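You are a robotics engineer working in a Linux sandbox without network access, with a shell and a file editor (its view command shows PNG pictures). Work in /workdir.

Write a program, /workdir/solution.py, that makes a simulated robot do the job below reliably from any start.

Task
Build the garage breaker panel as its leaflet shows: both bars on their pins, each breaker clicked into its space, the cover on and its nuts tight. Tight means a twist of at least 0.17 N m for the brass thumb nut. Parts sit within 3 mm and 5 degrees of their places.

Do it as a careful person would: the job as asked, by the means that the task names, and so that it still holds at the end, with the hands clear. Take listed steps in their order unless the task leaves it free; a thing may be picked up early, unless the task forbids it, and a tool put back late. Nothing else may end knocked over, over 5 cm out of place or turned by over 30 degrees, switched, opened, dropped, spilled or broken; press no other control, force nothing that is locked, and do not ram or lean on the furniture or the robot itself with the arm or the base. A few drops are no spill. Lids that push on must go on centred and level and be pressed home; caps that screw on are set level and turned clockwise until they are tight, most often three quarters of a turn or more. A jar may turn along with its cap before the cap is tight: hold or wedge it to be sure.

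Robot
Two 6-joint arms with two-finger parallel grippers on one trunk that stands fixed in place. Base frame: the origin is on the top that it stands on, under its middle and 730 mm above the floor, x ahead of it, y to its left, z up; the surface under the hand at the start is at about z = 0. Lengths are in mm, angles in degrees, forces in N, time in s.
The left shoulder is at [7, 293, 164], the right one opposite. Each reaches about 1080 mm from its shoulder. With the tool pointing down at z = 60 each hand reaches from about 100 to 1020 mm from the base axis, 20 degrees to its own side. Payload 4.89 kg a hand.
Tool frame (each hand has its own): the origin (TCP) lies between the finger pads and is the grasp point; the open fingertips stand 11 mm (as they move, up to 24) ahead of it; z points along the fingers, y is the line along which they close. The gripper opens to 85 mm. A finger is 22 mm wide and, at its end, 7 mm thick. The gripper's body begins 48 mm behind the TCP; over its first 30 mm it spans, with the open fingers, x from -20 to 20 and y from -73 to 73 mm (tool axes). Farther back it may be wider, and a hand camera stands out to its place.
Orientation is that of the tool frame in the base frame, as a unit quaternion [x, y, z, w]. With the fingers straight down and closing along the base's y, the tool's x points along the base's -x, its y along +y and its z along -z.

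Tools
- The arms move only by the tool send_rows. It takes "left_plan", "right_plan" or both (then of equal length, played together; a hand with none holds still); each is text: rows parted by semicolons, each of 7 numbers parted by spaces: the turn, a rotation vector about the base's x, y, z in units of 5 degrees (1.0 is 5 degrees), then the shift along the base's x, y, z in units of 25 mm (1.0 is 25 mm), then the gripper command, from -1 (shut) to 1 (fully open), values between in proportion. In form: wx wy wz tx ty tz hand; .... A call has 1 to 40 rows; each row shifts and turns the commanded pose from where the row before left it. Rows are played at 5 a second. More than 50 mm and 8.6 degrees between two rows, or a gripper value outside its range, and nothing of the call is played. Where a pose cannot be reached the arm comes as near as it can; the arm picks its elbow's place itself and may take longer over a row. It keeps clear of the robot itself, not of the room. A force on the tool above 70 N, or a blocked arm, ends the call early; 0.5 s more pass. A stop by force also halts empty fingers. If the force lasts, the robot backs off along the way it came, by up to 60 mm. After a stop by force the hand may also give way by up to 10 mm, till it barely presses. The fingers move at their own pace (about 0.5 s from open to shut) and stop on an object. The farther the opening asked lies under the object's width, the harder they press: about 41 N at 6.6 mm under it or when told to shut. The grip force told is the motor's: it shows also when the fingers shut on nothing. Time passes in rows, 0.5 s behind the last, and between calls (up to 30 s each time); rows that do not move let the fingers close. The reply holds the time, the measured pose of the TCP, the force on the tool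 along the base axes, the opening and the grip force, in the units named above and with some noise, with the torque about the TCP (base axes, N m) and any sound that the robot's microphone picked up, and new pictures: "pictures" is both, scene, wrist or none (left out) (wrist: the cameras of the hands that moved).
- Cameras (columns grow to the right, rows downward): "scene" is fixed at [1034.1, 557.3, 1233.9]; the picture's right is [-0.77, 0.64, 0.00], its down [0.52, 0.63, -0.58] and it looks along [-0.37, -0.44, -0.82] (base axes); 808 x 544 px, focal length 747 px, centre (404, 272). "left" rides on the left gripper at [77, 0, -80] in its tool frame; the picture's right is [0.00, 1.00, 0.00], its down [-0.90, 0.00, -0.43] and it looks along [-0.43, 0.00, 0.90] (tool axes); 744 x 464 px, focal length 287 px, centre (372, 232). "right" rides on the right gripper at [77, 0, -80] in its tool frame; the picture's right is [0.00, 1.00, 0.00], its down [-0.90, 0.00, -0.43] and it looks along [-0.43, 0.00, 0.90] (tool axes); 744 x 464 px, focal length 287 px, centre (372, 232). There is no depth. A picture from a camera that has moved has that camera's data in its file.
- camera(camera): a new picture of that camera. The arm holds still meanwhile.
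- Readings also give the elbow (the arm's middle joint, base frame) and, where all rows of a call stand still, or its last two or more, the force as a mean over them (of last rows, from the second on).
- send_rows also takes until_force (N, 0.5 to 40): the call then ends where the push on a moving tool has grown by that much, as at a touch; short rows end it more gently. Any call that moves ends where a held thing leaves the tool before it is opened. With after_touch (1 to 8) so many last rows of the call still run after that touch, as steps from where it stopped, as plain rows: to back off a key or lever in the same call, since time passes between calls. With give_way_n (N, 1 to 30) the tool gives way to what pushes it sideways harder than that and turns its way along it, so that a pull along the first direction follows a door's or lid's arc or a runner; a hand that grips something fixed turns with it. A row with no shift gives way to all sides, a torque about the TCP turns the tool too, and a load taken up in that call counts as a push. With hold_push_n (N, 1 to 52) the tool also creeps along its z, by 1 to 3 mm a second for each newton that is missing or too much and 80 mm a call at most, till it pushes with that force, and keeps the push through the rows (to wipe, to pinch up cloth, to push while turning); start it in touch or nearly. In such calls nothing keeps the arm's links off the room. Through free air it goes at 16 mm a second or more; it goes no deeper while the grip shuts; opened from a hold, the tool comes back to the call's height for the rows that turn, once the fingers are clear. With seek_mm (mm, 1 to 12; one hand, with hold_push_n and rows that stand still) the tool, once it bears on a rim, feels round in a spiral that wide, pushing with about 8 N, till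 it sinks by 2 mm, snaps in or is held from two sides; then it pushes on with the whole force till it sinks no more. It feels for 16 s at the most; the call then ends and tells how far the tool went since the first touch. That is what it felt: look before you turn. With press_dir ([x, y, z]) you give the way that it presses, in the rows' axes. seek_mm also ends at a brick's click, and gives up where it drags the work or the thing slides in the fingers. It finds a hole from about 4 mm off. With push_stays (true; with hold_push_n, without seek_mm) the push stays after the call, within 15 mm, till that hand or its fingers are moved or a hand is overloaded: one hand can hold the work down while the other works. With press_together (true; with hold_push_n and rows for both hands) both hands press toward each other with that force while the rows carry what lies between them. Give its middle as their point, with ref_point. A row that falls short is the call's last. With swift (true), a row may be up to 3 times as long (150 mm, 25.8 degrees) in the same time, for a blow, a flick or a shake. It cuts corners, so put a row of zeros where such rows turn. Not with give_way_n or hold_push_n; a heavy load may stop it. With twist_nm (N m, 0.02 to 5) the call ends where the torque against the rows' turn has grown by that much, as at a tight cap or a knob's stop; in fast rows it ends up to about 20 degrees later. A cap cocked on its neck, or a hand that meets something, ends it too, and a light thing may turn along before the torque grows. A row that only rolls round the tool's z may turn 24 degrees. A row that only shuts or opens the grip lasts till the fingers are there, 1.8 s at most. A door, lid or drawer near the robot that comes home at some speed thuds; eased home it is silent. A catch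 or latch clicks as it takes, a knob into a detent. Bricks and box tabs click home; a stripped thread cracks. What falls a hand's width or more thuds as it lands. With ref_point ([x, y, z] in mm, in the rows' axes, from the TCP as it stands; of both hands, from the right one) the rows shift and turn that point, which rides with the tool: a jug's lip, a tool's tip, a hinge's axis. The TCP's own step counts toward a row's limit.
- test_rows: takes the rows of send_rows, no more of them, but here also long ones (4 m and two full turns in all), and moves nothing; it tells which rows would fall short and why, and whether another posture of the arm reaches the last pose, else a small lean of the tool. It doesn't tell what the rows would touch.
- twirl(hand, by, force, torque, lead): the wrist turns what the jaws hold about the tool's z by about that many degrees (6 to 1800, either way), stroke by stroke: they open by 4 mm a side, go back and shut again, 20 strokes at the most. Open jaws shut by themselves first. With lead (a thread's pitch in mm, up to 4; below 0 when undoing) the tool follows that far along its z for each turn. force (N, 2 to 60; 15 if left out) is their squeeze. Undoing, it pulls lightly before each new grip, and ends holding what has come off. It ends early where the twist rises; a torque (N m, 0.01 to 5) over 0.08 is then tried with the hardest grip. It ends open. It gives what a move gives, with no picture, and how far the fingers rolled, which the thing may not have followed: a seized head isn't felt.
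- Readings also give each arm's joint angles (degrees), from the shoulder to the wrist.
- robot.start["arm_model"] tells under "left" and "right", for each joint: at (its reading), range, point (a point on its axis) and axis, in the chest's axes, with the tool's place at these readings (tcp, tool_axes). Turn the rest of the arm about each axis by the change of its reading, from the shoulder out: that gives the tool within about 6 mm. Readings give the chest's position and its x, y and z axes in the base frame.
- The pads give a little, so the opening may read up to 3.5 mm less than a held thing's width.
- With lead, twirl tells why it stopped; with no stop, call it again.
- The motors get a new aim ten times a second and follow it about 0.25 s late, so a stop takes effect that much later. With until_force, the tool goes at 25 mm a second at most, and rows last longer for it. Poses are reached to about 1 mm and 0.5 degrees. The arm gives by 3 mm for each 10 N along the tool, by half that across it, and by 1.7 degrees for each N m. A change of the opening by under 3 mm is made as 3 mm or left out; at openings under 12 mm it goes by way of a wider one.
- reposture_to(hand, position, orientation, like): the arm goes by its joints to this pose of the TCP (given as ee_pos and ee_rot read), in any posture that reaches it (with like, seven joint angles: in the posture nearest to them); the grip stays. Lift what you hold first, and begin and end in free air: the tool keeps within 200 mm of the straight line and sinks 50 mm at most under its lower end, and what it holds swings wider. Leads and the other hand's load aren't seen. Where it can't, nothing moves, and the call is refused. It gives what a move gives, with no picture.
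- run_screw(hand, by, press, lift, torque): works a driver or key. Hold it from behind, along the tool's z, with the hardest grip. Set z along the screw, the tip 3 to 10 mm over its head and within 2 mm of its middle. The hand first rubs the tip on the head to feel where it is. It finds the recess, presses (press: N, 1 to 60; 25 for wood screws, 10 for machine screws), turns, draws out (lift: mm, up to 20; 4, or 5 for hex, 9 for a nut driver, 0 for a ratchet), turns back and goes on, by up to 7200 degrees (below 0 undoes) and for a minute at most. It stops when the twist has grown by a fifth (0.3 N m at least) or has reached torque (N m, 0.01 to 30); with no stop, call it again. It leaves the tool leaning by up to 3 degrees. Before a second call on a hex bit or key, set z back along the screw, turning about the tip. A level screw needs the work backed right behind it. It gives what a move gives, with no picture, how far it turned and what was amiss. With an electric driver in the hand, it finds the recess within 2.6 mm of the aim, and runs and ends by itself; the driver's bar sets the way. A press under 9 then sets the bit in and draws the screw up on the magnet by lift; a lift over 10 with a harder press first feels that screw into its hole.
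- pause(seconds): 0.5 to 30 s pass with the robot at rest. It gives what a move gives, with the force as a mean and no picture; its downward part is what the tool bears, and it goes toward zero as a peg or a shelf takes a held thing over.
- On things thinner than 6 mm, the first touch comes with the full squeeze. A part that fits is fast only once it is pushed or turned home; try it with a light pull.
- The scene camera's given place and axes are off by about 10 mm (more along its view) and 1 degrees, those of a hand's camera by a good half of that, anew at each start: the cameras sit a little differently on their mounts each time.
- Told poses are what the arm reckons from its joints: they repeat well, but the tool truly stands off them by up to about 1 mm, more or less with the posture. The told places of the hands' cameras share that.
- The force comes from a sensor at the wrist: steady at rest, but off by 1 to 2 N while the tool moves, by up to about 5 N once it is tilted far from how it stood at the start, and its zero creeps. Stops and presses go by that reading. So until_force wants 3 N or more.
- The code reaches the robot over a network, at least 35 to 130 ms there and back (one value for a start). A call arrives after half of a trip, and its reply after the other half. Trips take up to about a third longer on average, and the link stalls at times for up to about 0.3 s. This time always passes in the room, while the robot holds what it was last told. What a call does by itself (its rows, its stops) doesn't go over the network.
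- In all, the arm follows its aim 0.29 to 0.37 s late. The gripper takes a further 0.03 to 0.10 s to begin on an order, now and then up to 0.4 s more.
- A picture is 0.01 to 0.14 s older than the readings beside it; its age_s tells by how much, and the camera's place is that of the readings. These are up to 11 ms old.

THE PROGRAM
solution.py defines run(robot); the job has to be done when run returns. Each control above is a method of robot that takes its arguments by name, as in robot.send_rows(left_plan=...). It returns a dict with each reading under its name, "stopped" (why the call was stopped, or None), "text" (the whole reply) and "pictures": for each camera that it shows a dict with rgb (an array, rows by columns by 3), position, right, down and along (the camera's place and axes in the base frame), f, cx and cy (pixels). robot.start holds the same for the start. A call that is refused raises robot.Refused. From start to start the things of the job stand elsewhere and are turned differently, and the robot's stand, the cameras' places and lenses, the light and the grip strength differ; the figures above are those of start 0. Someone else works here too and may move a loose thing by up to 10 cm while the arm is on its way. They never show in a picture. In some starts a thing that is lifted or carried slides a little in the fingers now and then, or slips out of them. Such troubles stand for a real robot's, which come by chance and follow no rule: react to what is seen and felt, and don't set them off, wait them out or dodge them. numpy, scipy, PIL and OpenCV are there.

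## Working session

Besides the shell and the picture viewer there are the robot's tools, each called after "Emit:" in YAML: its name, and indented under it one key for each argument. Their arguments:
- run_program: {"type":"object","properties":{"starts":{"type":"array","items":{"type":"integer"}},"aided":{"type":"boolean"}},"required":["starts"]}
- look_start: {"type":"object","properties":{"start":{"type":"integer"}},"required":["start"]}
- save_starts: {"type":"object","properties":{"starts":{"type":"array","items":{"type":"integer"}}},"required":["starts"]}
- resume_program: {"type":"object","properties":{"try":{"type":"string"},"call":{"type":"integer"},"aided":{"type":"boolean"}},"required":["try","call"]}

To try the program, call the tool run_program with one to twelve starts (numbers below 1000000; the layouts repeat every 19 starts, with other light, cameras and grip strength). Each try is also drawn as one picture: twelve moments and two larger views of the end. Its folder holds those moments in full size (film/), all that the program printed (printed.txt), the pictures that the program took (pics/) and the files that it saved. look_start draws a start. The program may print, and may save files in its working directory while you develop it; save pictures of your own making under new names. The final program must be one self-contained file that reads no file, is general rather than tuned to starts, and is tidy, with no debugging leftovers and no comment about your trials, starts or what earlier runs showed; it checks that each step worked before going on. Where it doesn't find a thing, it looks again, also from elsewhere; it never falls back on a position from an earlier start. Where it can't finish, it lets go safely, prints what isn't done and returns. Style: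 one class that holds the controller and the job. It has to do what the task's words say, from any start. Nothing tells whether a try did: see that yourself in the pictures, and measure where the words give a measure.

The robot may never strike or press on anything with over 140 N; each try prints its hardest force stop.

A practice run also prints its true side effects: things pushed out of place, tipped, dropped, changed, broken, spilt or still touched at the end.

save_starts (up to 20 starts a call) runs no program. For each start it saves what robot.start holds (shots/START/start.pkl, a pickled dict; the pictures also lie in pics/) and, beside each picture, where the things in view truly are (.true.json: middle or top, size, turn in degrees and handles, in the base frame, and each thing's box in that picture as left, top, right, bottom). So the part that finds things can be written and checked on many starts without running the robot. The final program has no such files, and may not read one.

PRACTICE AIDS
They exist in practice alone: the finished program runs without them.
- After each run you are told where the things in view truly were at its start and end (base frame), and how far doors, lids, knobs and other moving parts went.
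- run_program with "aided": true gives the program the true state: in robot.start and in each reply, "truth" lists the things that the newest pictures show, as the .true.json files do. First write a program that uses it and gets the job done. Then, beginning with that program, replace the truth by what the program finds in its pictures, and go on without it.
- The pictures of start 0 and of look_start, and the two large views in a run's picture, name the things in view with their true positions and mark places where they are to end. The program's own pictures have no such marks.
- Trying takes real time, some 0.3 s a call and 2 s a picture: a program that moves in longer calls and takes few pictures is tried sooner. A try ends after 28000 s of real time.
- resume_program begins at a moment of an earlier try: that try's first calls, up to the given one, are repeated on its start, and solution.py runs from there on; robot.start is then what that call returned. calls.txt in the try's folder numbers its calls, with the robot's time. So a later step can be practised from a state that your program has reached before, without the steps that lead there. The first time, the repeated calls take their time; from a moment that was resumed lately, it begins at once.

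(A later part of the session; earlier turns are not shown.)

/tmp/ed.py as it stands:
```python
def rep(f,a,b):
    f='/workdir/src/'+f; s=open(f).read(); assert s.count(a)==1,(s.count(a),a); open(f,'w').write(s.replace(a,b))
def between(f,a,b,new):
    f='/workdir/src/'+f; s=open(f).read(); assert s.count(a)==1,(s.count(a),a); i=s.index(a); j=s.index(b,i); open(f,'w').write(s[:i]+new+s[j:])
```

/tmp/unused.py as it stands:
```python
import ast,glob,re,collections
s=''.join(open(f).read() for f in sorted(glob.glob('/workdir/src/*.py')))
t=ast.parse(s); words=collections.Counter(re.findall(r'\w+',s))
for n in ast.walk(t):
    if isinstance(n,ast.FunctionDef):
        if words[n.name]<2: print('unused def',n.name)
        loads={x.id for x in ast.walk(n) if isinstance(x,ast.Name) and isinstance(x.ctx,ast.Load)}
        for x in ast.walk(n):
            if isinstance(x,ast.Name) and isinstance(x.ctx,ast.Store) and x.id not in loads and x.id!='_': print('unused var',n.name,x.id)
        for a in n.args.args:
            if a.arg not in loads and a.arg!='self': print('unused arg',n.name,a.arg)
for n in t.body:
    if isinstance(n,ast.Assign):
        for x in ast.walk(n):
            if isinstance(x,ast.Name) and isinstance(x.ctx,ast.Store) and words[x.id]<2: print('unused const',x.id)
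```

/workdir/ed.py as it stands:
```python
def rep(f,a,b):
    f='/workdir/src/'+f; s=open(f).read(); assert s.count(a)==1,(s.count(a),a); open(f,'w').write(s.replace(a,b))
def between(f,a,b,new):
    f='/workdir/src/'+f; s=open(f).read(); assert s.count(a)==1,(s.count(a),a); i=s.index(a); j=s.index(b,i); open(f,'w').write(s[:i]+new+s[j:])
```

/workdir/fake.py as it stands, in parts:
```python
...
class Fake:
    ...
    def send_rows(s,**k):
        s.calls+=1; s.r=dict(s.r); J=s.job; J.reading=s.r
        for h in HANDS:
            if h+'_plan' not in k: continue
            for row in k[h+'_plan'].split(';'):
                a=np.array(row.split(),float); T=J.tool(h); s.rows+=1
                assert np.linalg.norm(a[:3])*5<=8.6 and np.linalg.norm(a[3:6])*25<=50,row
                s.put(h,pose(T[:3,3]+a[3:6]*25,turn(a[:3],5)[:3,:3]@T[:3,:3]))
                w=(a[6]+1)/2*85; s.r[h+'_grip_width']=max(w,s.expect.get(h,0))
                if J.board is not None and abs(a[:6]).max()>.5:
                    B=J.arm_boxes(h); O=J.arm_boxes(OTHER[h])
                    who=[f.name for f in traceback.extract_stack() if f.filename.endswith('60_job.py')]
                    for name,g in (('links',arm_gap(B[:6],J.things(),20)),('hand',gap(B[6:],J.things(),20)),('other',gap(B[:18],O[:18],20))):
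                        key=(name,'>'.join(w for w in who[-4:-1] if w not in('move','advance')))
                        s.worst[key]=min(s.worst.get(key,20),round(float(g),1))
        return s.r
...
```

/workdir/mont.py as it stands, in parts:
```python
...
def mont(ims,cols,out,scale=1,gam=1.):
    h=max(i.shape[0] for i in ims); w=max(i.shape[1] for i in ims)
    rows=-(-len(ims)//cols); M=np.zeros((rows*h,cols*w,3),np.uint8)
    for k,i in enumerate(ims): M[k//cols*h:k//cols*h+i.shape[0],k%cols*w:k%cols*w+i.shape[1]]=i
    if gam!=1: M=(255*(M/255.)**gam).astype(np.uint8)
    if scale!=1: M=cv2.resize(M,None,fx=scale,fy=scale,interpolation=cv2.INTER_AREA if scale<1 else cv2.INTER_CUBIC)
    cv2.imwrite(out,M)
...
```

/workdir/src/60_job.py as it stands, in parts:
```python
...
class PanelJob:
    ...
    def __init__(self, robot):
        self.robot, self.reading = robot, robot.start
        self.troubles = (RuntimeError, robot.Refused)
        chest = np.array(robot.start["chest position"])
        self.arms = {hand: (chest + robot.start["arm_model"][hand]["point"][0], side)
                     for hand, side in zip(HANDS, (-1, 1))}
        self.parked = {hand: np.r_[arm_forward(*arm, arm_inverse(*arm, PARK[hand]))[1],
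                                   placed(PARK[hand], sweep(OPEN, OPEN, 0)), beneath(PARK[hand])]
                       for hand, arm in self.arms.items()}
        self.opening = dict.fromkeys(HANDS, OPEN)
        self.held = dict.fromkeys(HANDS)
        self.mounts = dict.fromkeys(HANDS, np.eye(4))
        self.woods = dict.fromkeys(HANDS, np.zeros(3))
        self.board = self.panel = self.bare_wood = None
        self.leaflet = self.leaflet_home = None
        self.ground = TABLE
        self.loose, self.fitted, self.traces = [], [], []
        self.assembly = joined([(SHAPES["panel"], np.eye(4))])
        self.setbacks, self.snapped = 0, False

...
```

Emit:
resume_program:
  try: "030_start73"
  call: 505
  aided: true

```text
start 73: the program ran to its end; ended at 1311 s after 43 calls; force stops 0; side effects: none; picture: runs/031_start73/film.png
truly, at the start (base frame, mm): garage breaker panel middle [425.0, 33.0, 47.0], turned 89.0 degrees; neutral bar middle [344.0, -271.0, 26.0], turned 89.0 degrees; ground bar middle [394.0, -272.0, 26.0], turned 89.0 degrees; panel cover middle [491.0, 337.0, 34.0], turned 179.0 degrees; white double breaker middle [588.0, -231.0, 45.0], turned 89.0 degrees; blue breaker middle [448.0, -276.0, 45.0], turned 6.0 degrees; red breaker middle [602.0, -150.0, 21.0], turned 112.0 degrees; blue breaker middle [640.0, -310.0, 21.0], turned 37.0 degrees; yellow breaker middle [452.0, -379.0, 21.0], turned -100.0 degrees; green double breaker middle [408.0, -153.0, 31.0], turned 114.0 degrees; red breaker middle [497.0, -299.0, 21.0], turned -149.0 degrees; blue breaker middle [665.0, 67.0, 20.0], turned -1.0 degrees; red breaker middle [669.0, -385.0, 17.0], turned -1.0 degrees; blue breaker middle [503.0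, -177.0, 21.0], turned 174.0 degrees; brass thumb nut middle [549.0, -32.0, 19.0], turned -176.0 degrees; brass thumb nut middle [639.0, 145.0, 19.0], turned -14.0 degrees
truly, at the end (base frame, mm): garage breaker panel middle [426.0, 33.0, 47.0], turned 89.0 degrees; panel cover middle [426.0, 32.0, 75.0], turned 89.0 degrees; white double breaker middle [424.0, -64.0, 55.0], turned 89.0 degrees; blue breaker middle [424.0, -35.0, 55.0], turned 88.0 degrees; red breaker middle [427.0, 81.0, 55.0], turned 89.0 degrees; blue breaker middle [427.0, 101.0, 55.0], turned 89.0 degrees; yellow breaker middle [425.0, 23.0, 55.0], turned 89.0 degrees; green double breaker middle [426.0, 52.0, 55.0], turned 89.0 degrees; red breaker middle [425.0, -16.0, 55.0], turned 89.0 degrees; blue breaker middle [428.0, 139.0, 55.0], turned 89.0 degrees; red breaker middle [427.0, 120.0, 55.0], turned 89.0 degrees; blue breaker middle [425.0, 4.0, 55.0], turned 89.0 degrees; brass thumb nut middle [549.0, -32.0, 19.0], turned -176.0 degrees; brass thumb nut middle [640.0, 145.0, 19.0], turned -14.0 degrees; brass thumb nut middle [639.0, 0.0, 19.0], turned 111.0 degrees; brass thumb nut middle [628.0, 218.0, 19.0], turned 27.0 degrees
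Stopped: enough. Not done: nut, nut, nut, nut
calls 541 clock 1311.4 real 81 cpu 16
```

```bash
cd /workdir && python - <<'EOF'
from ed import *
rep('60_job.py','self.troubles = (RuntimeError, robot.Refused)','self.troubles = (RuntimeError, ValueError, IndexError, cv2.error, robot.Refused)')
EOF
./mk.sh final; awk 'length>120 {print FILENAME":"FNR": "length}' solution.py; python - < /tmp/unused.py; grep -nE "open\(|pickle|truth|print\(" solution.py | cut -c1-150; cp solution.py /tmp/final_v1.py; rm -rf /tmp/src_v1; cp -r src /tmp/src_v1
```

```text
2093 solution.py
unused def run
unused def __init__
1839:            print(trouble)
2045:                    print(trouble)
2073:                print(f"Setback: {trouble}.")
2083:            print("The panel is built.")
2085:            print(f"Stopped: {trouble}. Not done:", ", ".join(kind for kind, _ in STEPS[len(self.fitted):]))
2089:            print(f"The hands are not parked: {trouble}.")
```

Emit:
run_program:
  starts: [100,101,102,103,104,105,106,107,108,109]

```text
start 100: the program ran to its end; ended at 1478 s after 394 calls; force stops 0; side effects: none; picture: runs/032_start100/film.png
truly, at the start (base frame, mm): garage breaker panel middle [572.0, 25.0, 47.0], turned 91.0 degrees; neutral bar middle [501.0, -281.0, 26.0], turned 91.0 degrees; ground bar middle [551.0, -280.0, 26.0], turned 91.0 degrees; panel cover middle [629.0, 331.0, 34.0], turned -179.0 degrees; white double breaker middle [728.0, -209.0, 31.0], turned -94.0 degrees; blue breaker middle [628.0, -256.0, 21.0], turned -121.0 degrees; red breaker middle [703.0, -123.0, 21.0], turned 177.0 degrees; blue breaker middle [744.0, -296.0, 45.0], turned 91.0 degrees; yellow breaker middle [647.0, -402.0, 19.0], turned -89.0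 degrees; green double breaker middle [630.0, -173.0, 45.0], turned 91.0 degrees; red breaker middle [534.0, -380.0, 21.0], turned -141.0 degrees; blue breaker middle [772.0, 26.0, 21.0], turned 127.0 degrees; red breaker middle [774.0, -401.0, 20.0], turned -89.0 degrees; blue breaker middle [818.0, -212.0, 19.0], turned 1.0 degrees; brass thumb nut middle [811.0, 90.0, 9.0], turned -147.0 degrees; brass thumb nut middle [762.0, 73.0, 19.0], turned 11.0 degrees
truly, at the end (base frame, mm): garage breaker panel middle [572.0, 25.0, 47.0], turned 91.0 degrees; panel cover middle [572.0, 26.0, 74.0], turned 91.0 degrees; white double breaker middle [573.0, -72.0, 55.0], turned 91.0 degrees; blue breaker middle [573.0, -4.0, 55.0], turned 90.0 degrees; red breaker middle [572.0, 74.0, 55.0], turned 91.0 degrees; blue breaker middle [573.0, -43.0, 55.0], turned 91.0 degrees; yellow breaker middle [572.0, 16.0, 55.0], turned 91.0 degrees; green double breaker middle [572.0, 45.0, 55.0], turned 91.0 degrees; red breaker middle [573.0, -23.0, 55.0], turned 91.0 degrees; blue breaker middle [572.0, 93.0, 55.0], turned 91.0 degrees; red breaker middle [571.0, 113.0, 55.0], turned 90.0 degrees; blue breaker middle [571.0, 132.0, 55.0], turned 91.0 degrees; brass thumb nut middle [639.0, 159.0, 73.0], turned -154.0 degrees; brass thumb nut middle [642.0, -107.0, 73.0], turned -20.0 degrees; brass thumb nut middle [503.0, 158.0, 73.0], turned 175.0 degrees; brass thumb nut middle [506.0, -108.0, 73.0], turned 54.0 degrees
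The panel is built.

start 101: the program ran to its end; ended at 1570 s after 434 calls; force stops 0; side effects: none; picture: runs/032_start101/film.png
truly, at the start (base frame, mm): garage breaker panel middle [436.0, -29.0, 47.0], turned -92.0 degrees; neutral bar middle [520.0, 274.0, 26.0], turned -92.0 degrees; ground bar middle [470.0, 276.0, 26.0], turned -92.0 degrees; panel cover middle [368.0, -332.0, 34.0], turned -2.0 degrees; white double breaker middle [349.0, 403.0, 29.0], turned 88.0 degrees; blue breaker middle [294.0, 347.0, 21.0], turned 73.0 degrees; red breaker middle [304.0, -152.0, 21.0], turned 166.0 degrees; blue breaker middle [217.0, 222.0, 21.0], turned 152.0 degrees; yellow breaker middle [528.0, 394.0, 20.0], turned 88.0 degrees; green double breaker middle [299.0, 201.0, 31.0], turned 12.0 degrees; red breaker middle [390.0, 296.0, 45.0], turned -92.0 degrees; blue breaker middle [386.0, 222.0, 21.0], turned 68.0 degrees; red breaker middle [212.0, 296.0, 21.0], turned -180.0 degrees; blue breaker middle [223.0, 25.0, 21.0], turned 145.0 degrees; brass thumb nut middle [314.0, -24.0, 19.0], turned -96.0 degrees; brass thumb nut middle [169.0, -94.0, 7.0], turned 69.0 degrees
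truly, at the end (base frame, mm): garage breaker panel middle [436.0, -29.0, 47.0], turned -92.0 degrees; panel cover middle [437.0, -28.0, 74.0], turned 88.0 degrees; white double breaker middle [439.0, 68.0, 55.0], turned -92.0 degrees; blue breaker middle [433.0, -135.0, 55.0], turned -92.0 degrees; red breaker middle [435.0, -77.0, 55.0], turned -92.0 degrees; blue breaker middle [434.0, -96.0, 55.0], turned -92.0 degrees; yellow breaker middle [437.0, -19.0, 55.0], turned -92.0 degrees; green double breaker middle [436.0, -48.0, 55.0], turned -91.0 degrees; red breaker middle [438.0, 20.0, 55.0], turned -92.0 degrees; blue breaker middle [437.0, 1.0, 55.0], turned -92.0 degrees; red breaker middle [434.0, -116.0, 55.0], turned -92.0 degrees; blue breaker middle [438.0, 39.0, 55.0], turned -92.0 degrees; brass thumb nut middle [500.0, -163.0, 73.0], turned -114.0 degrees; brass thumb nut middle [365.0, -160.0, 73.0], turned 61.0 degrees; brass thumb nut middle [508.0, 102.0, 73.0], turned 144.0 degrees; brass thumb nut middle [372.0, 106.0, 73.0], turned 52.0 degrees
The panel is built.

start 102: the program ran to its end; ended at 1581 s after 433 calls; force stops 0; side effects: none; picture: runs/032_start102/film.png
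truly, at the start (base frame, mm): garage breaker panel middle [475.0, 10.0, 47.0], turned 90.0 degrees; neutral bar middle [400.0, -295.0, 26.0], turned 90.0 degrees; ground bar middle [450.0, -295.0, 26.0], turned 90.0 degrees; panel cover middle [535.0, 315.0, 34.0], turned 180.0 degrees; white double breaker middle [643.0, -251.0, 45.0], turned 90.0 degrees; blue breaker middle [530.0, -423.0, 19.0], turned -90.0 degrees; red breaker middle [727.0, -118.0, 17.0], turned 0.0 degrees; blue breaker middle [668.0, -331.0, 21.0], turned 127.0 degrees; yellow breaker middle [650.0, -425.0, 18.0], turned -90.0 degrees; green double breaker middle [533.0, -249.0, 31.0], turned -91.0 degrees; red breaker middle [519.0, -352.0, 21.0], turned 140.0 degrees; blue breaker middle [616.0, -2.0, 21.0], turned -106.0 degrees; red breaker middle [643.0, -375.0, 45.0], turned 90.0 degrees; blue breaker middle [595.0, -154.0, 21.0], turned -154.0 degrees; brass thumb nut middle [714.0, -264.0, 9.0], turned 165.0 degrees; brass thumb nut middle [646.0, 127.0, 19.0], turned -141.0 degrees
truly, at the end (base frame, mm): garage breaker panel middle [475.0, 10.0, 47.0], turned 90.0 degrees; panel cover middle [475.0, 10.0, 74.0], turned 90.0 degrees; white double breaker middle [475.0, -87.0, 55.0], turned 90.0 degrees; blue breaker middle [475.0, 117.0, 55.0], turned 90.0 degrees; red breaker middle [475.0, 97.0, 55.0], turned 90.0 degrees; blue breaker middle [475.0, -19.0, 55.0], turned 90.0 degrees; yellow breaker middle [475.0, 0.0, 55.0], turned 90.0 degrees; green double breaker middle [475.0, 29.0, 55.0], turned 90.0 degrees; red breaker middle [475.0, 58.0, 55.0], turned 90.0 degrees; blue breaker middle [475.0, 78.0, 55.0], turned 90.0 degrees; red breaker middle [475.0, -39.0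, 55.0], turned 90.0 degrees; blue breaker middle [475.0, -58.0, 55.0], turned 90.0 degrees; brass thumb nut middle [543.0, -123.0, 73.0], turned 70.0 degrees; brass thumb nut middle [407.0, -123.0, 73.0], turned -173.0 degrees; brass thumb nut middle [543.0, 143.0, 73.0], turned -141.0 degrees; brass thumb nut middle [407.0, 143.0, 73.0], turned 85.0 degrees
The panel is built.

start 103: the program ran to its end; ended at 1546 s after 408 calls; force stops 0; side effects: none; picture: runs/032_start103/film.png
truly, at the start (base frame, mm): garage breaker panel middle [461.0, 35.0, 47.0], turned 89.0 degrees; neutral bar middle [379.0, -268.0, 26.0], turned 89.0 degrees; ground bar middle [429.0, -269.0, 26.0], turned 89.0 degrees; panel cover middle [529.0, 339.0, 34.0], turned 179.0 degrees; white double breaker middle [506.0, -334.0, 31.0], turned -114.0 degrees; blue breaker middle [389.0, -166.0, 21.0], turned -87.0 degrees; red breaker middle [692.0, -376.0, 19.0], turned -2.0 degrees; blue breaker middle [701.0, -261.0, 18.0], turned -1.0 degrees; yellow breaker middle [416.0, -403.0, 17.0], turned -91.0 degrees; green double breaker middle [511.0, -165.0, 45.0], turned 89.0 degrees; red breaker middle [508.0, -289.0, 45.0], turned 88.0 degrees; blue breaker middle [652.0, -50.0, 21.0], turned -126.0 degrees; red breaker middle [651.0, -196.0, 21.0], turned 142.0 degrees; blue breaker middle [701.0, 37.0, 19.0], turned -1.0 degrees; brass thumb nut middle [615.0, -102.0, 19.0], turned 139.0 degrees; brass thumb nut middle [673.0, 99.0, 19.0], turned 139.0 degrees
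truly, at the end (base frame, mm): garage breaker panel middle [461.0, 35.0, 47.0], turned 89.0 degrees; panel cover middle [461.0, 35.0, 74.0], turned 88.0 degrees; white double breaker middle [459.0, -62.0, 55.0], turned 88.0 degrees; blue breaker middle [460.0, 6.0, 55.0], turned 88.0 degrees; red breaker middle [463.0, 123.0, 55.0], turned 89.0 degrees; blue breaker middle [463.0, 103.0, 55.0], turned 89.0 degrees; yellow breaker middle [461.0, 26.0, 55.0], turned 88.0 degrees; green double breaker middle [462.0, 55.0, 55.0], turned 89.0 degrees; red breaker middle [460.0, -13.0, 55.0], turned 88.0 degrees; blue breaker middle [459.0, -33.0, 55.0], turned 88.0 degrees; red breaker middle [462.0, 84.0, 55.0], turned 88.0 degrees; blue breaker middle [464.0, 142.0, 55.0], turned 89.0 degrees; brass thumb nut middle [390.0, -96.0, 73.0], turned 125.0 degrees; brass thumb nut middle [397.0, 170.0, 73.0], turned 143.0 degrees; brass thumb nut middle [526.0, -99.0, 73.0], turned -126.0 degrees; brass thumb nut middle [533.0, 167.0, 73.0], turned 51.0 degrees
The panel is built.

start 104: the program ran to its end; ended at 1510 s after 405 calls; force stops 0; side effects: none; picture: runs/032_start104/film.png
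truly, at the start (base frame, mm): garage breaker panel middle [543.0, 55.0, 47.0], turned -95.0 degrees; neutral bar middle [500.0, -295.0, 26.0], turned 90.0 degrees; ground bar middle [550.0, -295.0, 26.0], turned 90.0 degrees; panel cover middle [635.0, 315.0, 34.0], turned -180.0 degrees; white double breaker middle [792.0, -240.0, 31.0], turned 5.0 degrees; blue breaker middle [450.0, -237.0, 18.0], turned -179.0 degrees; red breaker middle [743.0, -127.0, 45.0], turned 90.0 degrees; blue breaker middle [797.0, -320.0, 21.0], turned 16.0 degrees; yellow breaker middle [608.0, -391.0, 21.0], turned -79.0 degrees; green double breaker middle [823.0, -12.0, 28.0], turned 0.0 degrees; red breaker middle [675.0, -421.0, 19.0], turned -90.0 degrees; blue breaker middle [694.0, -257.0, 21.0], turned -90.0 degrees; red breaker middle [773.0, -397.0, 21.0], turned -91.0 degrees; blue breaker middle [672.0, -189.0, 21.0], turned -122.0 degrees; brass thumb nut middle [800.0, 120.0, 19.0], turned -50.0 degrees; brass thumb nut middle [735.0, 139.0, 19.0], turned -177.0 degrees
truly, at the end (base frame, mm): garage breaker panel middle [543.0, 55.0, 47.0], turned -95.0 degrees; panel cover middle [543.0, 54.0, 74.0], turned 85.0 degrees; white double breaker middle [551.0, 151.0, 55.0], turned -95.0 degrees; blue breaker middle [549.0, 122.0, 55.0], turned -96.0 degrees; red breaker middle [547.0, 103.0, 55.0], turned -95.0 degrees; blue breaker middle [537.0, -13.0, 55.0], turned -95.0 degrees; yellow breaker middle [544.0, 64.0, 55.0], turned -95.0 degrees; green double breaker middle [541.0, 35.0, 55.0], turned -95.0 degrees; red breaker middle [535.0, -32.0, 55.0], turned -95.0 degrees; blue breaker middle [545.0, 84.0, 55.0], turned -95.0 degrees; red breaker middle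 [539.0, 6.0, 55.0], turned -95.0 degrees; blue breaker middle [534.0, -52.0, 55.0], turned -95.0 degrees; brass thumb nut middle [464.0, -72.0, 73.0], turned -89.0 degrees; brass thumb nut middle [599.0, -84.0, 73.0], turned 125.0 degrees; brass thumb nut middle [486.0, 193.0, 73.0], turned 107.0 degrees; brass thumb nut middle [622.0, 181.0, 73.0], turned -91.0 degrees
The panel is built.

start 105: the program ran to its end; ended at 1732 s after 496 calls; force stops 0; side effects: none; picture: runs/032_start105/film.png
truly, at the start (base frame, mm): garage breaker panel middle [566.0, 8.0, 47.0], turned -97.0 degrees; neutral bar middle [500.0, -295.0, 26.0], turned 90.0 degrees; ground bar middle [550.0, -295.0, 26.0], turned 90.0 degrees; panel cover middle [635.0, 315.0, 34.0], turned 180.0 degrees; white double breaker middle [800.0, -255.0, 31.0], turned -8.0 degrees; blue breaker middle [647.0, -214.0, 21.0], turned -179.0 degrees; red breaker middle [763.0, -172.0, 21.0], turned -91.0 degrees; blue breaker middle [541.0, -413.0, 21.0], turned -91.0 degrees; yellow breaker middle [629.0, -425.0, 18.0], turned -90.0 degrees; green double breaker middle [662.0, -322.0, 31.0], turned 140.0 degrees; red breaker middle [454.0, -230.0, 19.0], turned 180.0 degrees; blue breaker middle [825.0, 46.0, 17.0], turned 0.0 degrees; red breaker middle [707.0, -245.0, 21.0], turned -174.0 degrees; blue breaker middle [709.0, -65.0, 21.0], turned -24.0 degrees; brass thumb nut middle [736.0, 62.0, 19.0], turned 111.0 degrees; brass thumb nut middle [559.0, -190.0, 19.0], turned -33.0 degrees
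truly, at the end (base frame, mm): garage breaker panel middle [566.0, 7.0, 47.0], turned -97.0 degrees; panel cover middle [566.0, 6.0, 74.0], turned 83.0 degrees; white double breaker middle [577.0, 103.0, 55.0], turned -97.0 degrees; blue breaker middle [574.0, 74.0, 55.0], turned -97.0 degrees; red breaker middle [572.0, 55.0, 55.0], turned -97.0 degrees; blue breaker middle [558.0, -60.0, 55.0], turned -97.0 degrees; yellow breaker middle [567.0, 17.0, 55.0], turned -96.0 degrees; green double breaker middle [564.0, -12.0, 55.0], turned -96.0 degrees; red breaker middle [556.0, -80.0, 55.0], turned -97.0 degrees; blue breaker middle [554.0, -99.0, 55.0], turned -96.0 degrees; red breaker middle [560.0, -41.0, 55.0], turned -97.0 degrees; blue breaker middle [569.0, 36.0, 55.0], turned -97.0 degrees; brass thumb nut middle [649.0, 131.0, 73.0], turned 56.0 degrees; brass thumb nut middle [618.0, -133.0, 73.0], turned -98.0 degrees; brass thumb nut middle [514.0, 147.0, 73.0], turned 49.0 degrees; brass thumb nut middle [483.0, -117.0, 73.0], turned 110.0 degrees
Setback: the fingers did not close on the red part.
The panel is built.

start 106: the program ran to its end; ended at 1628 s after 438 calls; force stops 0; side effects: none; picture: runs/032_start106/film.png
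truly, at the start (base frame, mm): garage breaker panel middle [468.0, 23.0, 47.0], turned 88.0 degrees; neutral bar middle [383.0, -279.0, 26.0], turned 88.0 degrees; ground bar middle [433.0, -281.0, 26.0], turned 88.0 degrees; panel cover middle [537.0, 326.0, 34.0], turned 178.0 degrees; white double breaker middle [681.0, -190.0, 31.0], turned 16.0 degrees; blue breaker middle [688.0, 27.0, 21.0], turned 31.0 degrees; red breaker middle [715.0, 133.0, 18.0], turned -2.0 degrees; blue breaker middle [702.0, -298.0, 17.0], turned -2.0 degrees; yellow breaker middle [488.0, -384.0, 21.0], turned -130.0 degrees; green double breaker middle [527.0, -202.0, 31.0], turned 13.0 degrees; red breaker middle [652.0, -421.0, 17.0], turned -92.0 degrees; blue breaker middle [654.0, -37.0, 21.0], turned 118.0 degrees; red breaker middle [626.0, -349.0, 21.0], turned -91.0 degrees; blue breaker middle [623.0, -294.0, 45.0], turned 98.0 degrees; brass thumb nut middle [708.0, -110.0, 12.0], turned 92.0 degrees; brass thumb nut middle [582.0, 55.0, 19.0], turned 67.0 degrees
truly, at the end (base frame, mm): garage breaker panel middle [467.0, 23.0, 47.0], turned 88.0 degrees; panel cover middle [467.0, 22.0, 74.0], turned 88.0 degrees; white double breaker middle [464.0, -74.0, 55.0], turned 88.0 degrees; blue breaker middle [470.0, 91.0, 55.0], turned 88.0 degrees; red breaker middle [470.0, 110.0, 55.0], turned 88.0 degrees; blue breaker middle [471.0, 129.0, 55.0], turned 88.0 degrees; yellow breaker middle [467.0, 13.0, 55.0], turned 88.0 degrees; green double breaker middle [468.0, 42.0, 55.0], turned 88.0 degrees; red breaker middle [466.0, -26.0, 55.0], turned 88.0 degrees; blue breaker middle [466.0, -6.0, 55.0], turned 88.0 degrees; red breaker middle [469.0, 71.0, 55.0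], turned 88.0 degrees; blue breaker middle [465.0, -45.0, 55.0], turned 88.0 degrees; brass thumb nut middle [540.0, 153.0, 73.0], turned -73.0 degrees; brass thumb nut middle [404.0, 158.0, 73.0], turned 40.0 degrees; brass thumb nut middle [395.0, -108.0, 73.0], turned -55.0 degrees; brass thumb nut middle [531.0, -112.0, 73.0], turned -112.0 degrees
The panel is built.

start 107: the program ran to its end; ended at 1754 s after 498 calls; force stops 0; side effects: none; picture: runs/032_start107/film.png
truly, at the start (base frame, mm): garage breaker panel middle [475.0, 10.0, 47.0], turned 90.0 degrees; neutral bar middle [400.0, -295.0, 26.0], turned 90.0 degrees; ground bar middle [450.0, -295.0, 26.0], turned 90.0 degrees; panel cover middle [535.0, 315.0, 34.0], turned -180.0 degrees; white double breaker middle [586.0, -391.0, 31.0], turned -92.0 degrees; blue breaker middle [496.0, -221.0, 21.0], turned 171.0 degrees; red breaker middle [577.0, -211.0, 21.0], turned 175.0 degrees; blue breaker middle [643.0, -313.0, 45.0], turned 90.0 degrees; yellow breaker middle [535.0, -308.0, 21.0], turned -123.0 degrees; green double breaker middle [406.0, -430.0, 27.0], turned -90.0 degrees; red breaker middle [709.0, -267.0, 21.0], turned 5.0 degrees; blue breaker middle [711.0, -92.0, 20.0], turned 0.0 degrees; red breaker middle [678.0, -430.0, 17.0], turned -90.0 degrees; blue breaker middle [507.0, -419.0, 19.0], turned -90.0 degrees; brass thumb nut middle [676.0, 10.0, 19.0], turned -122.0 degrees; brass thumb nut middle [714.0, 124.0, 9.0], turned -63.0 degrees
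truly, at the end (base frame, mm): garage breaker panel middle [474.0, 10.0, 47.0], turned 90.0 degrees; panel cover middle [474.0, 9.0, 74.0], turned 90.0 degrees; white double breaker middle [474.0, -87.0, 55.0], turned 89.0 degrees; blue breaker middle [474.0, -19.0, 55.0], turned 89.0 degrees; red breaker middle [474.0, -39.0, 55.0], turned 90.0 degrees; blue breaker middle [474.0, -58.0, 55.0], turned 90.0 degrees; yellow breaker middle [474.0, 0.0, 55.0], turned 90.0 degrees; green double breaker middle [474.0, 29.0, 55.0], turned 89.0 degrees; red breaker middle [474.0, 58.0, 55.0], turned 90.0 degrees; blue breaker middle [474.0, 78.0, 55.0], turned 90.0 degrees; red breaker middle [474.0, 97.0, 55.0], turned 90.0 degrees; blue breaker middle [475.0, 117.0, 55.0], turned 91.0 degrees; brass thumb nut middle [406.0, -123.0, 73.0], turned -172.0 degrees; brass thumb nut middle [542.0, -123.0, 73.0], turned -22.0 degrees; brass thumb nut middle [407.0, 143.0, 73.0], turned 79.0 degrees; brass thumb nut middle [543.0, 143.0, 73.0], turned -173.0 degrees
Setback: the fingers met something on the way to the blue part.
The panel is built.

start 108: the program ran to its end; ended at 1465 s after 389 calls; force stops 0; side effects: none; picture: runs/032_start108/film.png
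truly, at the start (base frame, mm): garage breaker panel middle [475.0, 10.0, 47.0], turned 90.0 degrees; neutral bar middle [400.0, -295.0, 26.0], turned 90.0 degrees; ground bar middle [450.0, -295.0, 26.0], turned 90.0 degrees; panel cover middle [535.0, 315.0, 34.0], turned 180.0 degrees; white double breaker middle [643.0, -251.0, 45.0], turned 90.0 degrees; blue breaker middle [454.0, -425.0, 17.0], turned -90.0 degrees; red breaker middle [717.0, -143.0, 19.0], turned 0.0 degrees; blue breaker middle [643.0, -313.0, 45.0], turned 90.0 degrees; yellow breaker middle [721.0, -392.0, 17.0], turned 0.0 degrees; green double breaker middle [544.0, -232.0, 31.0], turned -140.0 degrees; red breaker middle [552.0, -329.0, 21.0], turned -49.0 degrees; blue breaker middle [595.0, 53.0, 21.0], turned -165.0 degrees; red breaker middle [589.0, -408.0, 21.0], turned -94.0 degrees; blue breaker middle [643.0, -189.0, 45.0], turned 90.0 degrees; brass thumb nut middle [617.0, -42.0, 19.0], turned 115.0 degrees; brass thumb nut middle [635.0, 114.0, 19.0], turned -108.0 degrees
truly, at the end (base frame, mm): garage breaker panel middle [475.0, 10.0, 47.0], turned 90.0 degrees; panel cover middle [475.0, 10.0, 74.0], turned 90.0 degrees; white double breaker middle [475.0, -87.0, 55.0], turned 90.0 degrees; blue breaker middle [475.0, 117.0, 55.0], turned 90.0 degrees; red breaker middle [475.0, 97.0, 55.0], turned 91.0 degrees; blue breaker middle [475.0, -19.0, 55.0], turned 91.0 degrees; yellow breaker middle [475.0, 0.0, 55.0], turned 90.0 degrees; green double breaker middle [475.0, 29.0, 55.0], turned 90.0 degrees; red breaker middle [475.0, 58.0, 55.0], turned 90.0 degrees; blue breaker middle [475.0, 78.0, 55.0], turned 90.0 degrees; red breaker middle [475.0, -39.0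, 55.0], turned 90.0 degrees; blue breaker middle [475.0, -58.0, 55.0], turned 90.0 degrees; brass thumb nut middle [407.0, -123.0, 73.0], turned 118.0 degrees; brass thumb nut middle [543.0, -123.0, 73.0], turned -149.0 degrees; brass thumb nut middle [543.0, 143.0, 73.0], turned -172.0 degrees; brass thumb nut middle [407.0, 143.0, 73.0], turned 122.0 degrees
Setback: the blue part is not where it was.
The panel is built.

start 109: the program ran to its end; ended at 1604 s after 469 calls; force stops 0; side effects: none; picture: runs/032_start109/film.png
truly, at the start (base frame, mm): garage breaker panel middle [467.0, 14.0, 47.0], turned 89.0 degrees; neutral bar middle [389.0, -291.0, 26.0], turned 89.0 degrees; ground bar middle [439.0, -291.0, 26.0], turned 89.0 degrees; panel cover middle [530.0, 318.0, 34.0], turned 179.0 degrees; white double breaker middle [423.0, -180.0, 31.0], turned -124.0 degrees; blue breaker middle [366.0, -390.0, 21.0], turned -129.0 degrees; red breaker middle [575.0, -248.0, 21.0], turned 159.0 degrees; blue breaker middle [487.0, -318.0, 21.0], turned -169.0 degrees; yellow breaker middle [707.0, -249.0, 19.0], turned -1.0 degrees; green double breaker middle [520.0, -186.0, 45.0], turned 89.0 degrees; red breaker middle [466.0, -424.0, 18.0], turned -91.0 degrees; blue breaker middle [598.0, -66.0, 21.0], turned -33.0 degrees; red breaker middle [639.0, -412.0, 21.0], turned -91.0 degrees; blue breaker middle [713.0, -372.0, 17.0], turned -1.0 degrees; brass thumb nut middle [710.0, -120.0, 7.0], turned -51.0 degrees; brass thumb nut middle [612.0, 46.0, 19.0], turned 143.0 degrees
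truly, at the end (base frame, mm): garage breaker panel middle [467.0, 13.0, 47.0], turned 89.0 degrees; panel cover middle [467.0, 13.0, 74.0], turned 89.0 degrees; white double breaker middle [466.0, -84.0, 55.0], turned 89.0 degrees; blue breaker middle [467.0, -16.0, 55.0], turned 89.0 degrees; red breaker middle [466.0, -35.0, 55.0], turned 89.0 degrees; blue breaker middle [466.0, -55.0, 55.0], turned 89.0 degrees; yellow breaker middle [467.0, 3.0, 55.0], turned 89.0 degrees; green double breaker middle [467.0, 33.0, 55.0], turned 89.0 degrees; red breaker middle [467.0, 62.0, 55.0], turned 89.0 degrees; blue breaker middle [468.0, 81.0, 55.0], turned 90.0 degrees; red breaker middle [468.0, 100.0, 55.0], turned 90.0 degrees; blue breaker middle [468.0, 120.0, 55.0], turned 89.0 degrees; brass thumb nut middle [533.0, -121.0, 73.0], turned -58.0 degrees; brass thumb nut middle [536.0, 145.0, 73.0], turned 127.0 degrees; brass thumb nut middle [398.0, -119.0, 73.0], turned 165.0 degrees; brass thumb nut middle [400.0, 147.0, 73.0], turned 54.0 degrees
The panel is built.
```

```bash
cd /workdir; cmp solution.py /tmp/final_v1.py && echo same; ls runs/032_start100 runs/032_start100/film; ls runs/032_start100/pics | head -5; ls runs/032_start100/pics | wc -l; tail -22 runs/032_start100/calls.txt; for s in 100 101 102 103 104 105 106 107 108 109; do echo $s $(grep -c twirl runs/032_start$s/calls.txt) twirls; done
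```

```text
same
runs/032_start100:
calls.txt
film
film.png
pics
printed.txt
solution.py

runs/032_start100/film:
00_0s.png
01_39s.png
02_116s.png
03_149s.png
04_218s.png
05_309s.png
06_435s.png
07_601s.png
08_880s.png
09_1072s.png
10_1263s.png
11_1478s.png
000_left.json
000_left.png
000_right.json
000_right.png
000_scene.json
164
373 1289.1 s camera
374 1293.3 s send_rows
375 1294.8 s send_rows
376 1296.0 s send_rows
377 1297.9 s send_rows
378 1302.3 s send_rows
379 1302.4 s camera
380 1304.3 s send_rows
381 1306.8 s send_rows
382 1308.0 s send_rows
383 1309.0 s send_rows
384 1361.5 s twirl
385 1362.6 s send_rows
386 1366.4 s send_rows
387 1418.6 s twirl
388 1419.7 s send_rows
389 1423.5 s send_rows
390 1470.4 s twirl
391 1471.4 s send_rows
392 1473.1 s send_rows
393 1473.2 s camera
394 1477.7 s send_rows
100 12 twirls
101 12 twirls
102 12 twirls
103 12 twirls
104 12 twirls
105 12 twirls
106 12 twirls
107 12 twirls
108 12 twirls
109 12 twirls
```

View /workdir/runs/032_start101/film.png

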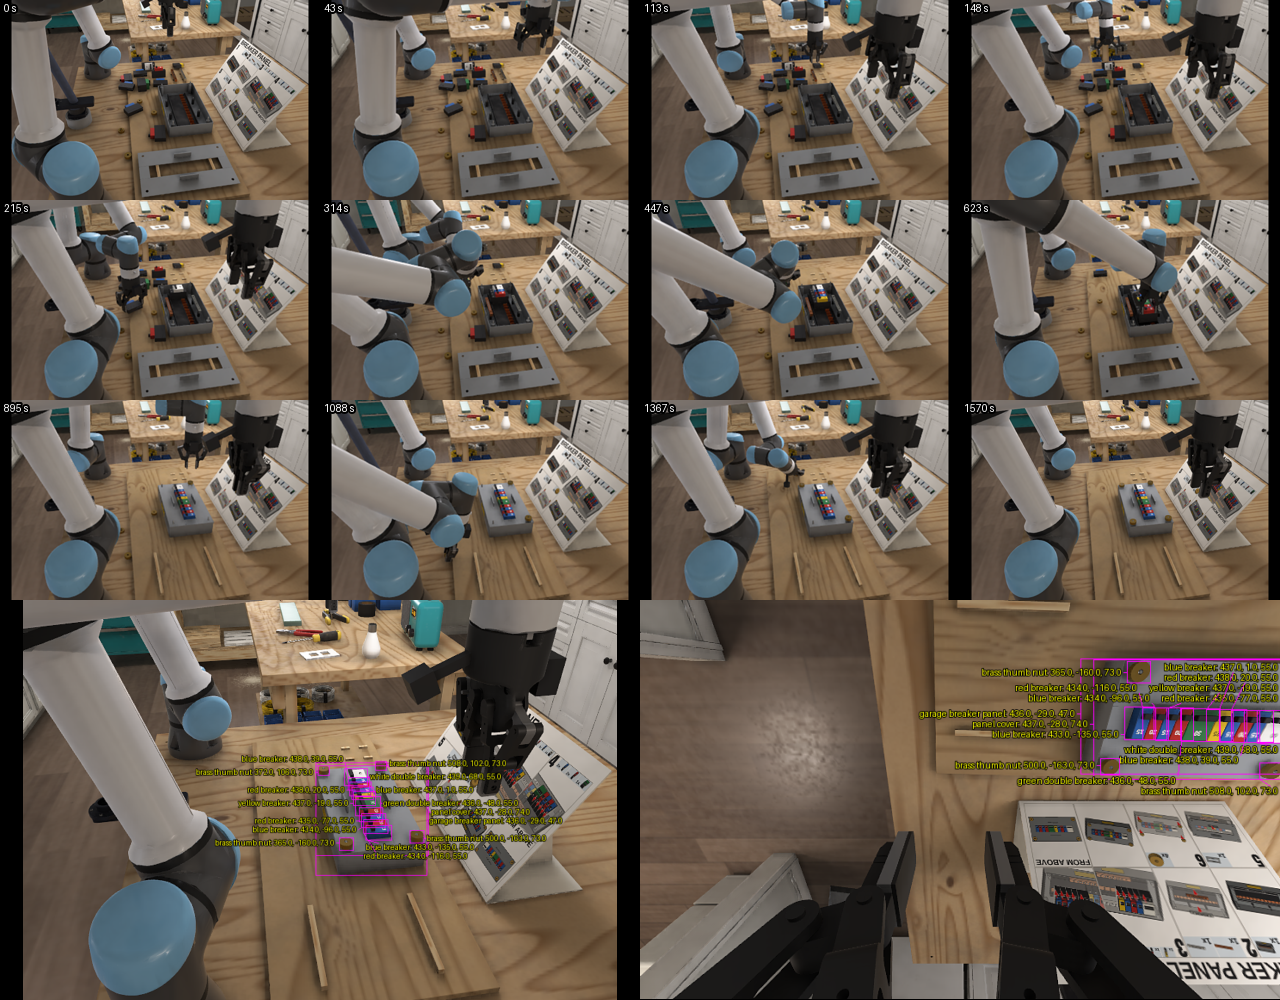

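```bash
cd /workdir && cmp solution.py /tmp/final_v1.py && echo same && ls runs | grep 032 && ls runs/032_start100 && ls runs/032_start100/pics | tail -60 && cat runs/032_start100/printed.txt | tail -60 && cat mont.py
```

```text
same
032_start100
032_start101
032_start102
032_start103
032_start104
032_start105
032_start106
032_start107
032_start108
032_start109
calls.txt
film
film.png
pics
printed.txt
solution.py
259_right.json
259_right.png
265_right.json
265_right.png
267_right.json
267_right.png
275_left.json
275_left.png
283_left.json
283_left.png
289_left.json
289_left.png
292_right.json
292_right.png
300_left.json
300_left.png
307_left.json
307_left.png
314_left.json
314_left.png
316_left.json
316_left.png
322_left.json
322_left.png
327_left.json
327_left.png
329_left.json
329_left.png
336_left.json
336_left.png
354_left.json
354_left.png
356_left.json
356_left.png
362_left.json
362_left.png
378_left.json
378_left.png
380_left.json
380_left.png
387_left.json
387_left.png
403_left.json
403_left.png
405_left.json
405_left.png
411_left.json
411_left.png
419_right.json
419_right.png
421_right.json
421_right.png
423_right.json
423_right.png
425_right.json
425_right.png
431_right.json
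431_right.png
447_right.json
447_right.png
The panel is built.
import sys,cv2,numpy as np
def mont(ims,cols,out,scale=1,gam=1.):
    h=max(i.shape[0] for i in ims); w=max(i.shape[1] for i in ims)
    rows=-(-len(ims)//cols); M=np.zeros((rows*h,cols*w,3),np.uint8)
    for k,i in enumerate(ims): M[k//cols*h:k//cols*h+i.shape[0],k%cols*w:k%cols*w+i.shape[1]]=i
    if gam!=1: M=(255*(M/255.)**gam).astype(np.uint8)
    if scale!=1: M=cv2.resize(M,None,fx=scale,fy=scale,interpolation=cv2.INTER_AREA if scale<1 else cv2.INTER_CUBIC)
    cv2.imwrite(out,M)
if __name__=='__main__':
    mont([cv2.imread(f) for f in sys.argv[4:]],int(sys.argv[1]),'v/a.png',float(sys.argv[2]),float(sys.argv[3]))
```

```bash
cd /workdir && ls runs/032_start100/film && sed -n 255,345p runs/032_start100/calls.txt | cut -c1-150 && grep -n "def .*cover\|def .*bar" solution.py; grep -n "def check_\|def verify" solution.py
```

```text
00_0s.png
01_39s.png
02_116s.png
03_149s.png
04_218s.png
05_309s.png
06_435s.png
07_601s.png
08_880s.png
09_1072s.png
10_1263s.png
11_1478s.png
255 628.9 s send_rows
256 630.7 s send_rows
257 634.3 s send_rows
258 638.0 s send_rows
259 638.1 s camera
260 641.5 s send_rows
261 643.3 s send_rows
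262 644.6 s send_rows
263 646.2 s send_rows
264 650.0 s send_rows
265 656.0 s send_rows
266 656.1 s camera
267 659.9 s send_rows
268 662.8 s send_rows
269 665.3 s send_rows
270 666.6 s send_rows
271 668.2 s send_rows
272 668.3 s camera
273 672.0 s send_rows
274 672.0 s camera
275 676.2 s send_rows
276 677.4 s send_rows
277 678.7 s send_rows
278 680.3 s send_rows
279 684.3 s send_rows
280 684.4 s camera
281 686.2 s send_rows
282 689.9 s send_rows
283 691.1 s send_rows
284 692.8 s send_rows
285 692.9 s camera
286 698.9 s send_rows
287 699.0 s camera
288 703.0 s send_rows
289 704.3 s send_rows
290 705.5 s send_rows
291 707.2 s send_rows
292 711.5 s send_rows
293 711.6 s camera
294 713.5 s send_rows
295 715.4 s send_rows
296 718.8 s send_rows
297 720.1 s send_rows
298 721.1 s send_rows
299 772.1 s twirl
300 773.2 s send_rows
301 777.0 s send_rows
302 829.6 s twirl
303 830.7 s send_rows
304 834.5 s send_rows
305 880.1 s twirl
306 881.1 s send_rows
307 882.8 s send_rows
308 882.9 s camera
309 888.6 s send_rows
310 888.7 s camera
311 892.8 s send_rows
312 894.1 s send_rows
313 895.3 s send_rows
314 897.0 s send_rows
315 900.0 s send_rows
316 900.1 s camera
317 902.0 s send_rows
318 904.5 s send_rows
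319 905.7 s send_rows
320 906.8 s send_rows
321 958.2 s twirl
322 959.2 s send_rows
323 963.1 s send_rows
324 1015.6 s twirl
325 1016.7 s send_rows
326 1020.5 s send_rows
327 1059.5 s twirl
328 1061.1 s send_rows
329 1062.8 s send_rows
330 1062.9 s camera
331 1067.4 s send_rows
332 1067.5 s camera
333 1071.6 s send_rows
334 1072.8 s send_rows
335 1074.1 s send_rows
336 1076.0 s send_rows
337 1078.8 s send_rows
338 1078.8 s camera
339 1080.8 s send_rows
340 1083.3 s send_rows
341 1084.6 s send_rows
342 1085.6 s send_rows
343 1136.6 s twirl
344 1137.7 s send_rows
345 1141.5 s send_rows
483:def bar_shape(metal):
501:def cover_shape():
899:def bar_marks(place, views, others):
931:def bar_at(metal, spot, views, others):
```

```bash
cd /workdir && grep -n "    def " solution.py | sed -n 1,140p; ls runs/032_start100/pics/*.png | wc -l; ls runs/032_start100/pics/*.png | head -80 | xargs -n1 basename | tr '\n' ' '; cat runs/032_start100/pics/259_right.json
```

```text
168:    def along(angle):
353:    def mounts(values):
356:    def meeting(cameras):
365:    def errors(values, levels):
751:    def mean(volume, points):
879:    def fitted(guess, chosen_views, reaches, firmness):
884:    def remoteness(view):
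887:    def grounded(guess):
947:    def scores(centres, turns):
989:    def shares(grid, *paints):
1229:    def __init__(self, robot):
1251:    def tool(self, hand):
1254:    def joints(self, hand):
1257:    def width(self, hand):
1260:    def hand_boxes(self, hand):
1267:    def arm_boxes(self, hand):
1271:    def parts_boxes(self, *without):
1275:    def things(self, *without):
1281:    def scenery(self, *without):
1284:    def forget(self, *parts):
1287:    def lose(self, *parts):
1294:    def note(self, reply):
1305:    def holds(self, hand, width):
1308:    def send(self, hand, path, still=0, **options):
1320:    def grip(self, hand, opening):
1324:    def move(self, hand, *goals, step=30.0, still=1, **options):
1329:    def reach(self, hand, tool, obstacles):
1339:    def detours(self, hand, start, goal):
1352:    def route(self, hand, goal):
1360:        def clearances(joints):
1380:    def travel(self, hand, goal, opening=None):
1387:    def park(self, hand):
1391:    def back_off(self, hand):
1396:    def view_of(self, hand, picture):
1400:    def look(self, hand):
1403:    def survey(self, spread):
1418:    def true_up(self, views, landmarks=()):
1425:    def get_bearings(self):
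1453:    def review(self, views, parts):
1467:    def close_looks(self, point):
1484:    def search(self, kind, count, views):
1489:    def inspect(self, kind, point):
1498:    def missing(self, kind):
1501:    def take_stock(self, views):
1526:    def gauge(self, hand, view):
1539:    def sight(self, hand, view, seat):
1554:    def picks(self, kind, place, grasps, things, enough=16):
1579:    def strain(self, hand, tool, things, roll_cost=0.002):
1587:    def pinned(self, part, *without):
1592:    def seating(self, hand, kind, seat, grasp):
1603:    def meeting(self, giver, grasp, final):
1626:    def free_spots(self, kind, origin, things):
1643:    def goes_on(self, kind, place, things):
1647:    def free_place(self, hand, kind, grasp, rest, origin, must_go_on=True, keep_free=NO_BOXES):
1662:    def straight_in(self, part, seat):
1671:    def passing(self, giver, kind, grasp, seat):
1680:    def handed_over(self, part, seat):
1687:    def moved_aside(self, part, keep_free=NO_BOXES):
1700:    def cleared(self, part):
1702:        def apart(other):
1705:        def frees(*others):
1718:    def plan(self, kind, seat):
1735:    def dragged(self, part):
1751:    def sits_in(self, part, seat):
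1758:    def take(self, hand, part, place, grasp):
1772:    def pick(self, plan):
1791:    def lift(self, hand):
1798:    def release(self, hand, extra):
1804:    def offer(self, giver, final, meeting):
1813:    def hand_over(self, giver, passing, seat):
1832:    def set_down(self, hand, place):
1847:    def lower(self, hand, seat):
1865:    def feel_in(self, hand, place, hover):
1871:        def tool_at(x, z):
1874:        def height():
1886:    def click(self, hand):
1893:    def tighten(self, hand, place):
1895:        def upright(height):
1908:    def confirm(self, hand, part, seat):
1922:    def slide_leaflet(self, length):
1944:    def drag(self, part, hand, start, way):
1956:    def make_room(self, kind, seat):
1970:    def carry_out(self, plan, seat):
1989:    def revisit(self, part, seat):
2007:    def advance(self, kind, seat):
2028:    def put_away(self, hand):
2038:    def let_go(self):
2055:    def install(self, kind, seat):
2078:    def build(self):
82
000_left.png 000_right.png 000_scene.png 007_left.png 010_left.png 012_left.png 015_left.png 017_left.png 020_left.png 023_right.png 026_right.png 028_right.png 031_right.png 033_right.png 036_right.png 040_left.png 042_left.png 045_left.png 049_right.png 057_right.png 063_right.png 066_right.png 073_right.png 079_right.png 082_right.png 091_left.png 099_left.png 106_left.png 110_right.png 117_right.png 124_right.png 126_right.png 134_left.png 143_left.png 149_left.png 153_right.png 161_left.png 169_left.png 175_left.png 179_right.png 187_left.png 195_left.png 201_left.png 204_right.png 211_right.png 217_right.png 220_right.png 227_left.png 235_left.png 241_left.png 244_left.png 251_right.png 259_right.png 265_right.png 267_right.png 275_left.png 283_left.png 289_left.png 292_right.png 300_left.png 307_left.png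 314_left.png 316_left.png 322_left.png 327_left.png 329_left.png 336_left.png 354_left.png 356_left.png 362_left.png 378_left.png 380_left.png 387_left.png 403_left.png 405_left.png 411_left.png 419_right.png 421_right.png 423_right.png 425_right.png {"position": [571.5, 18.1, 251.1], "right": [-0.9999, -0.0105, -0.0054], "down": [-0.0118, 0.8996, 0.4365], "along": [0.0003, 0.4366, -0.8997], "f": 287.0, "cx": 372.0, "cy": 232.0, "age_s": 0.023}
```

```bash
cd /workdir && cat > /tmp/barsm.py <<'E'
import glob,os,cv2,sys
sys.path.insert(0,'/workdir')
from mont import mont
ims=[]
for s in range(100,110):
    fs=sorted(glob.glob(f'runs/032_start{s}/pics/*.png'),key=lambda f:int(os.path.basename(f).split('_')[0]))
    n=[int(os.path.basename(f).split('_')[0]) for f in fs]
    gaps=[i for i in range(len(n)-1) if n[i+1]-n[i]>=15]
    g=gaps[-4] if len(gaps)>=4 else gaps[0]
    print(s,[n[i] for i in gaps],os.path.basename(fs[g-5]))
    im=cv2.imread(fs[g-5]); cv2.putText(im,str(s),(10,30),0,1,(0,0,255),2); ims.append(im)
mont(ims[:6],2,'v/bars_a.png',1,0.8); mont(ims[6:],2,'v/bars_b.png',1,0.8)
E
python3 /tmp/barsm.py
```

```text
100 [336, 362, 387, 431] 314_left.png
101 [340, 366, 409, 471] 316_right.png
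102 [336, 361, 407, 472] 313_left.png
103 [333, 358, 401, 446] 309_left.png
104 [368, 393, 418, 442] 346_left.png
105 [443, 469, 493, 538] 421_left.png
106 [361, 388, 435, 477] 338_left.png
107 [408, 451, 495, 538] 386_left.png
108 [349, 375, 400, 424] 325_left.png
109 [433, 459, 484, 509] 410_left.png
```

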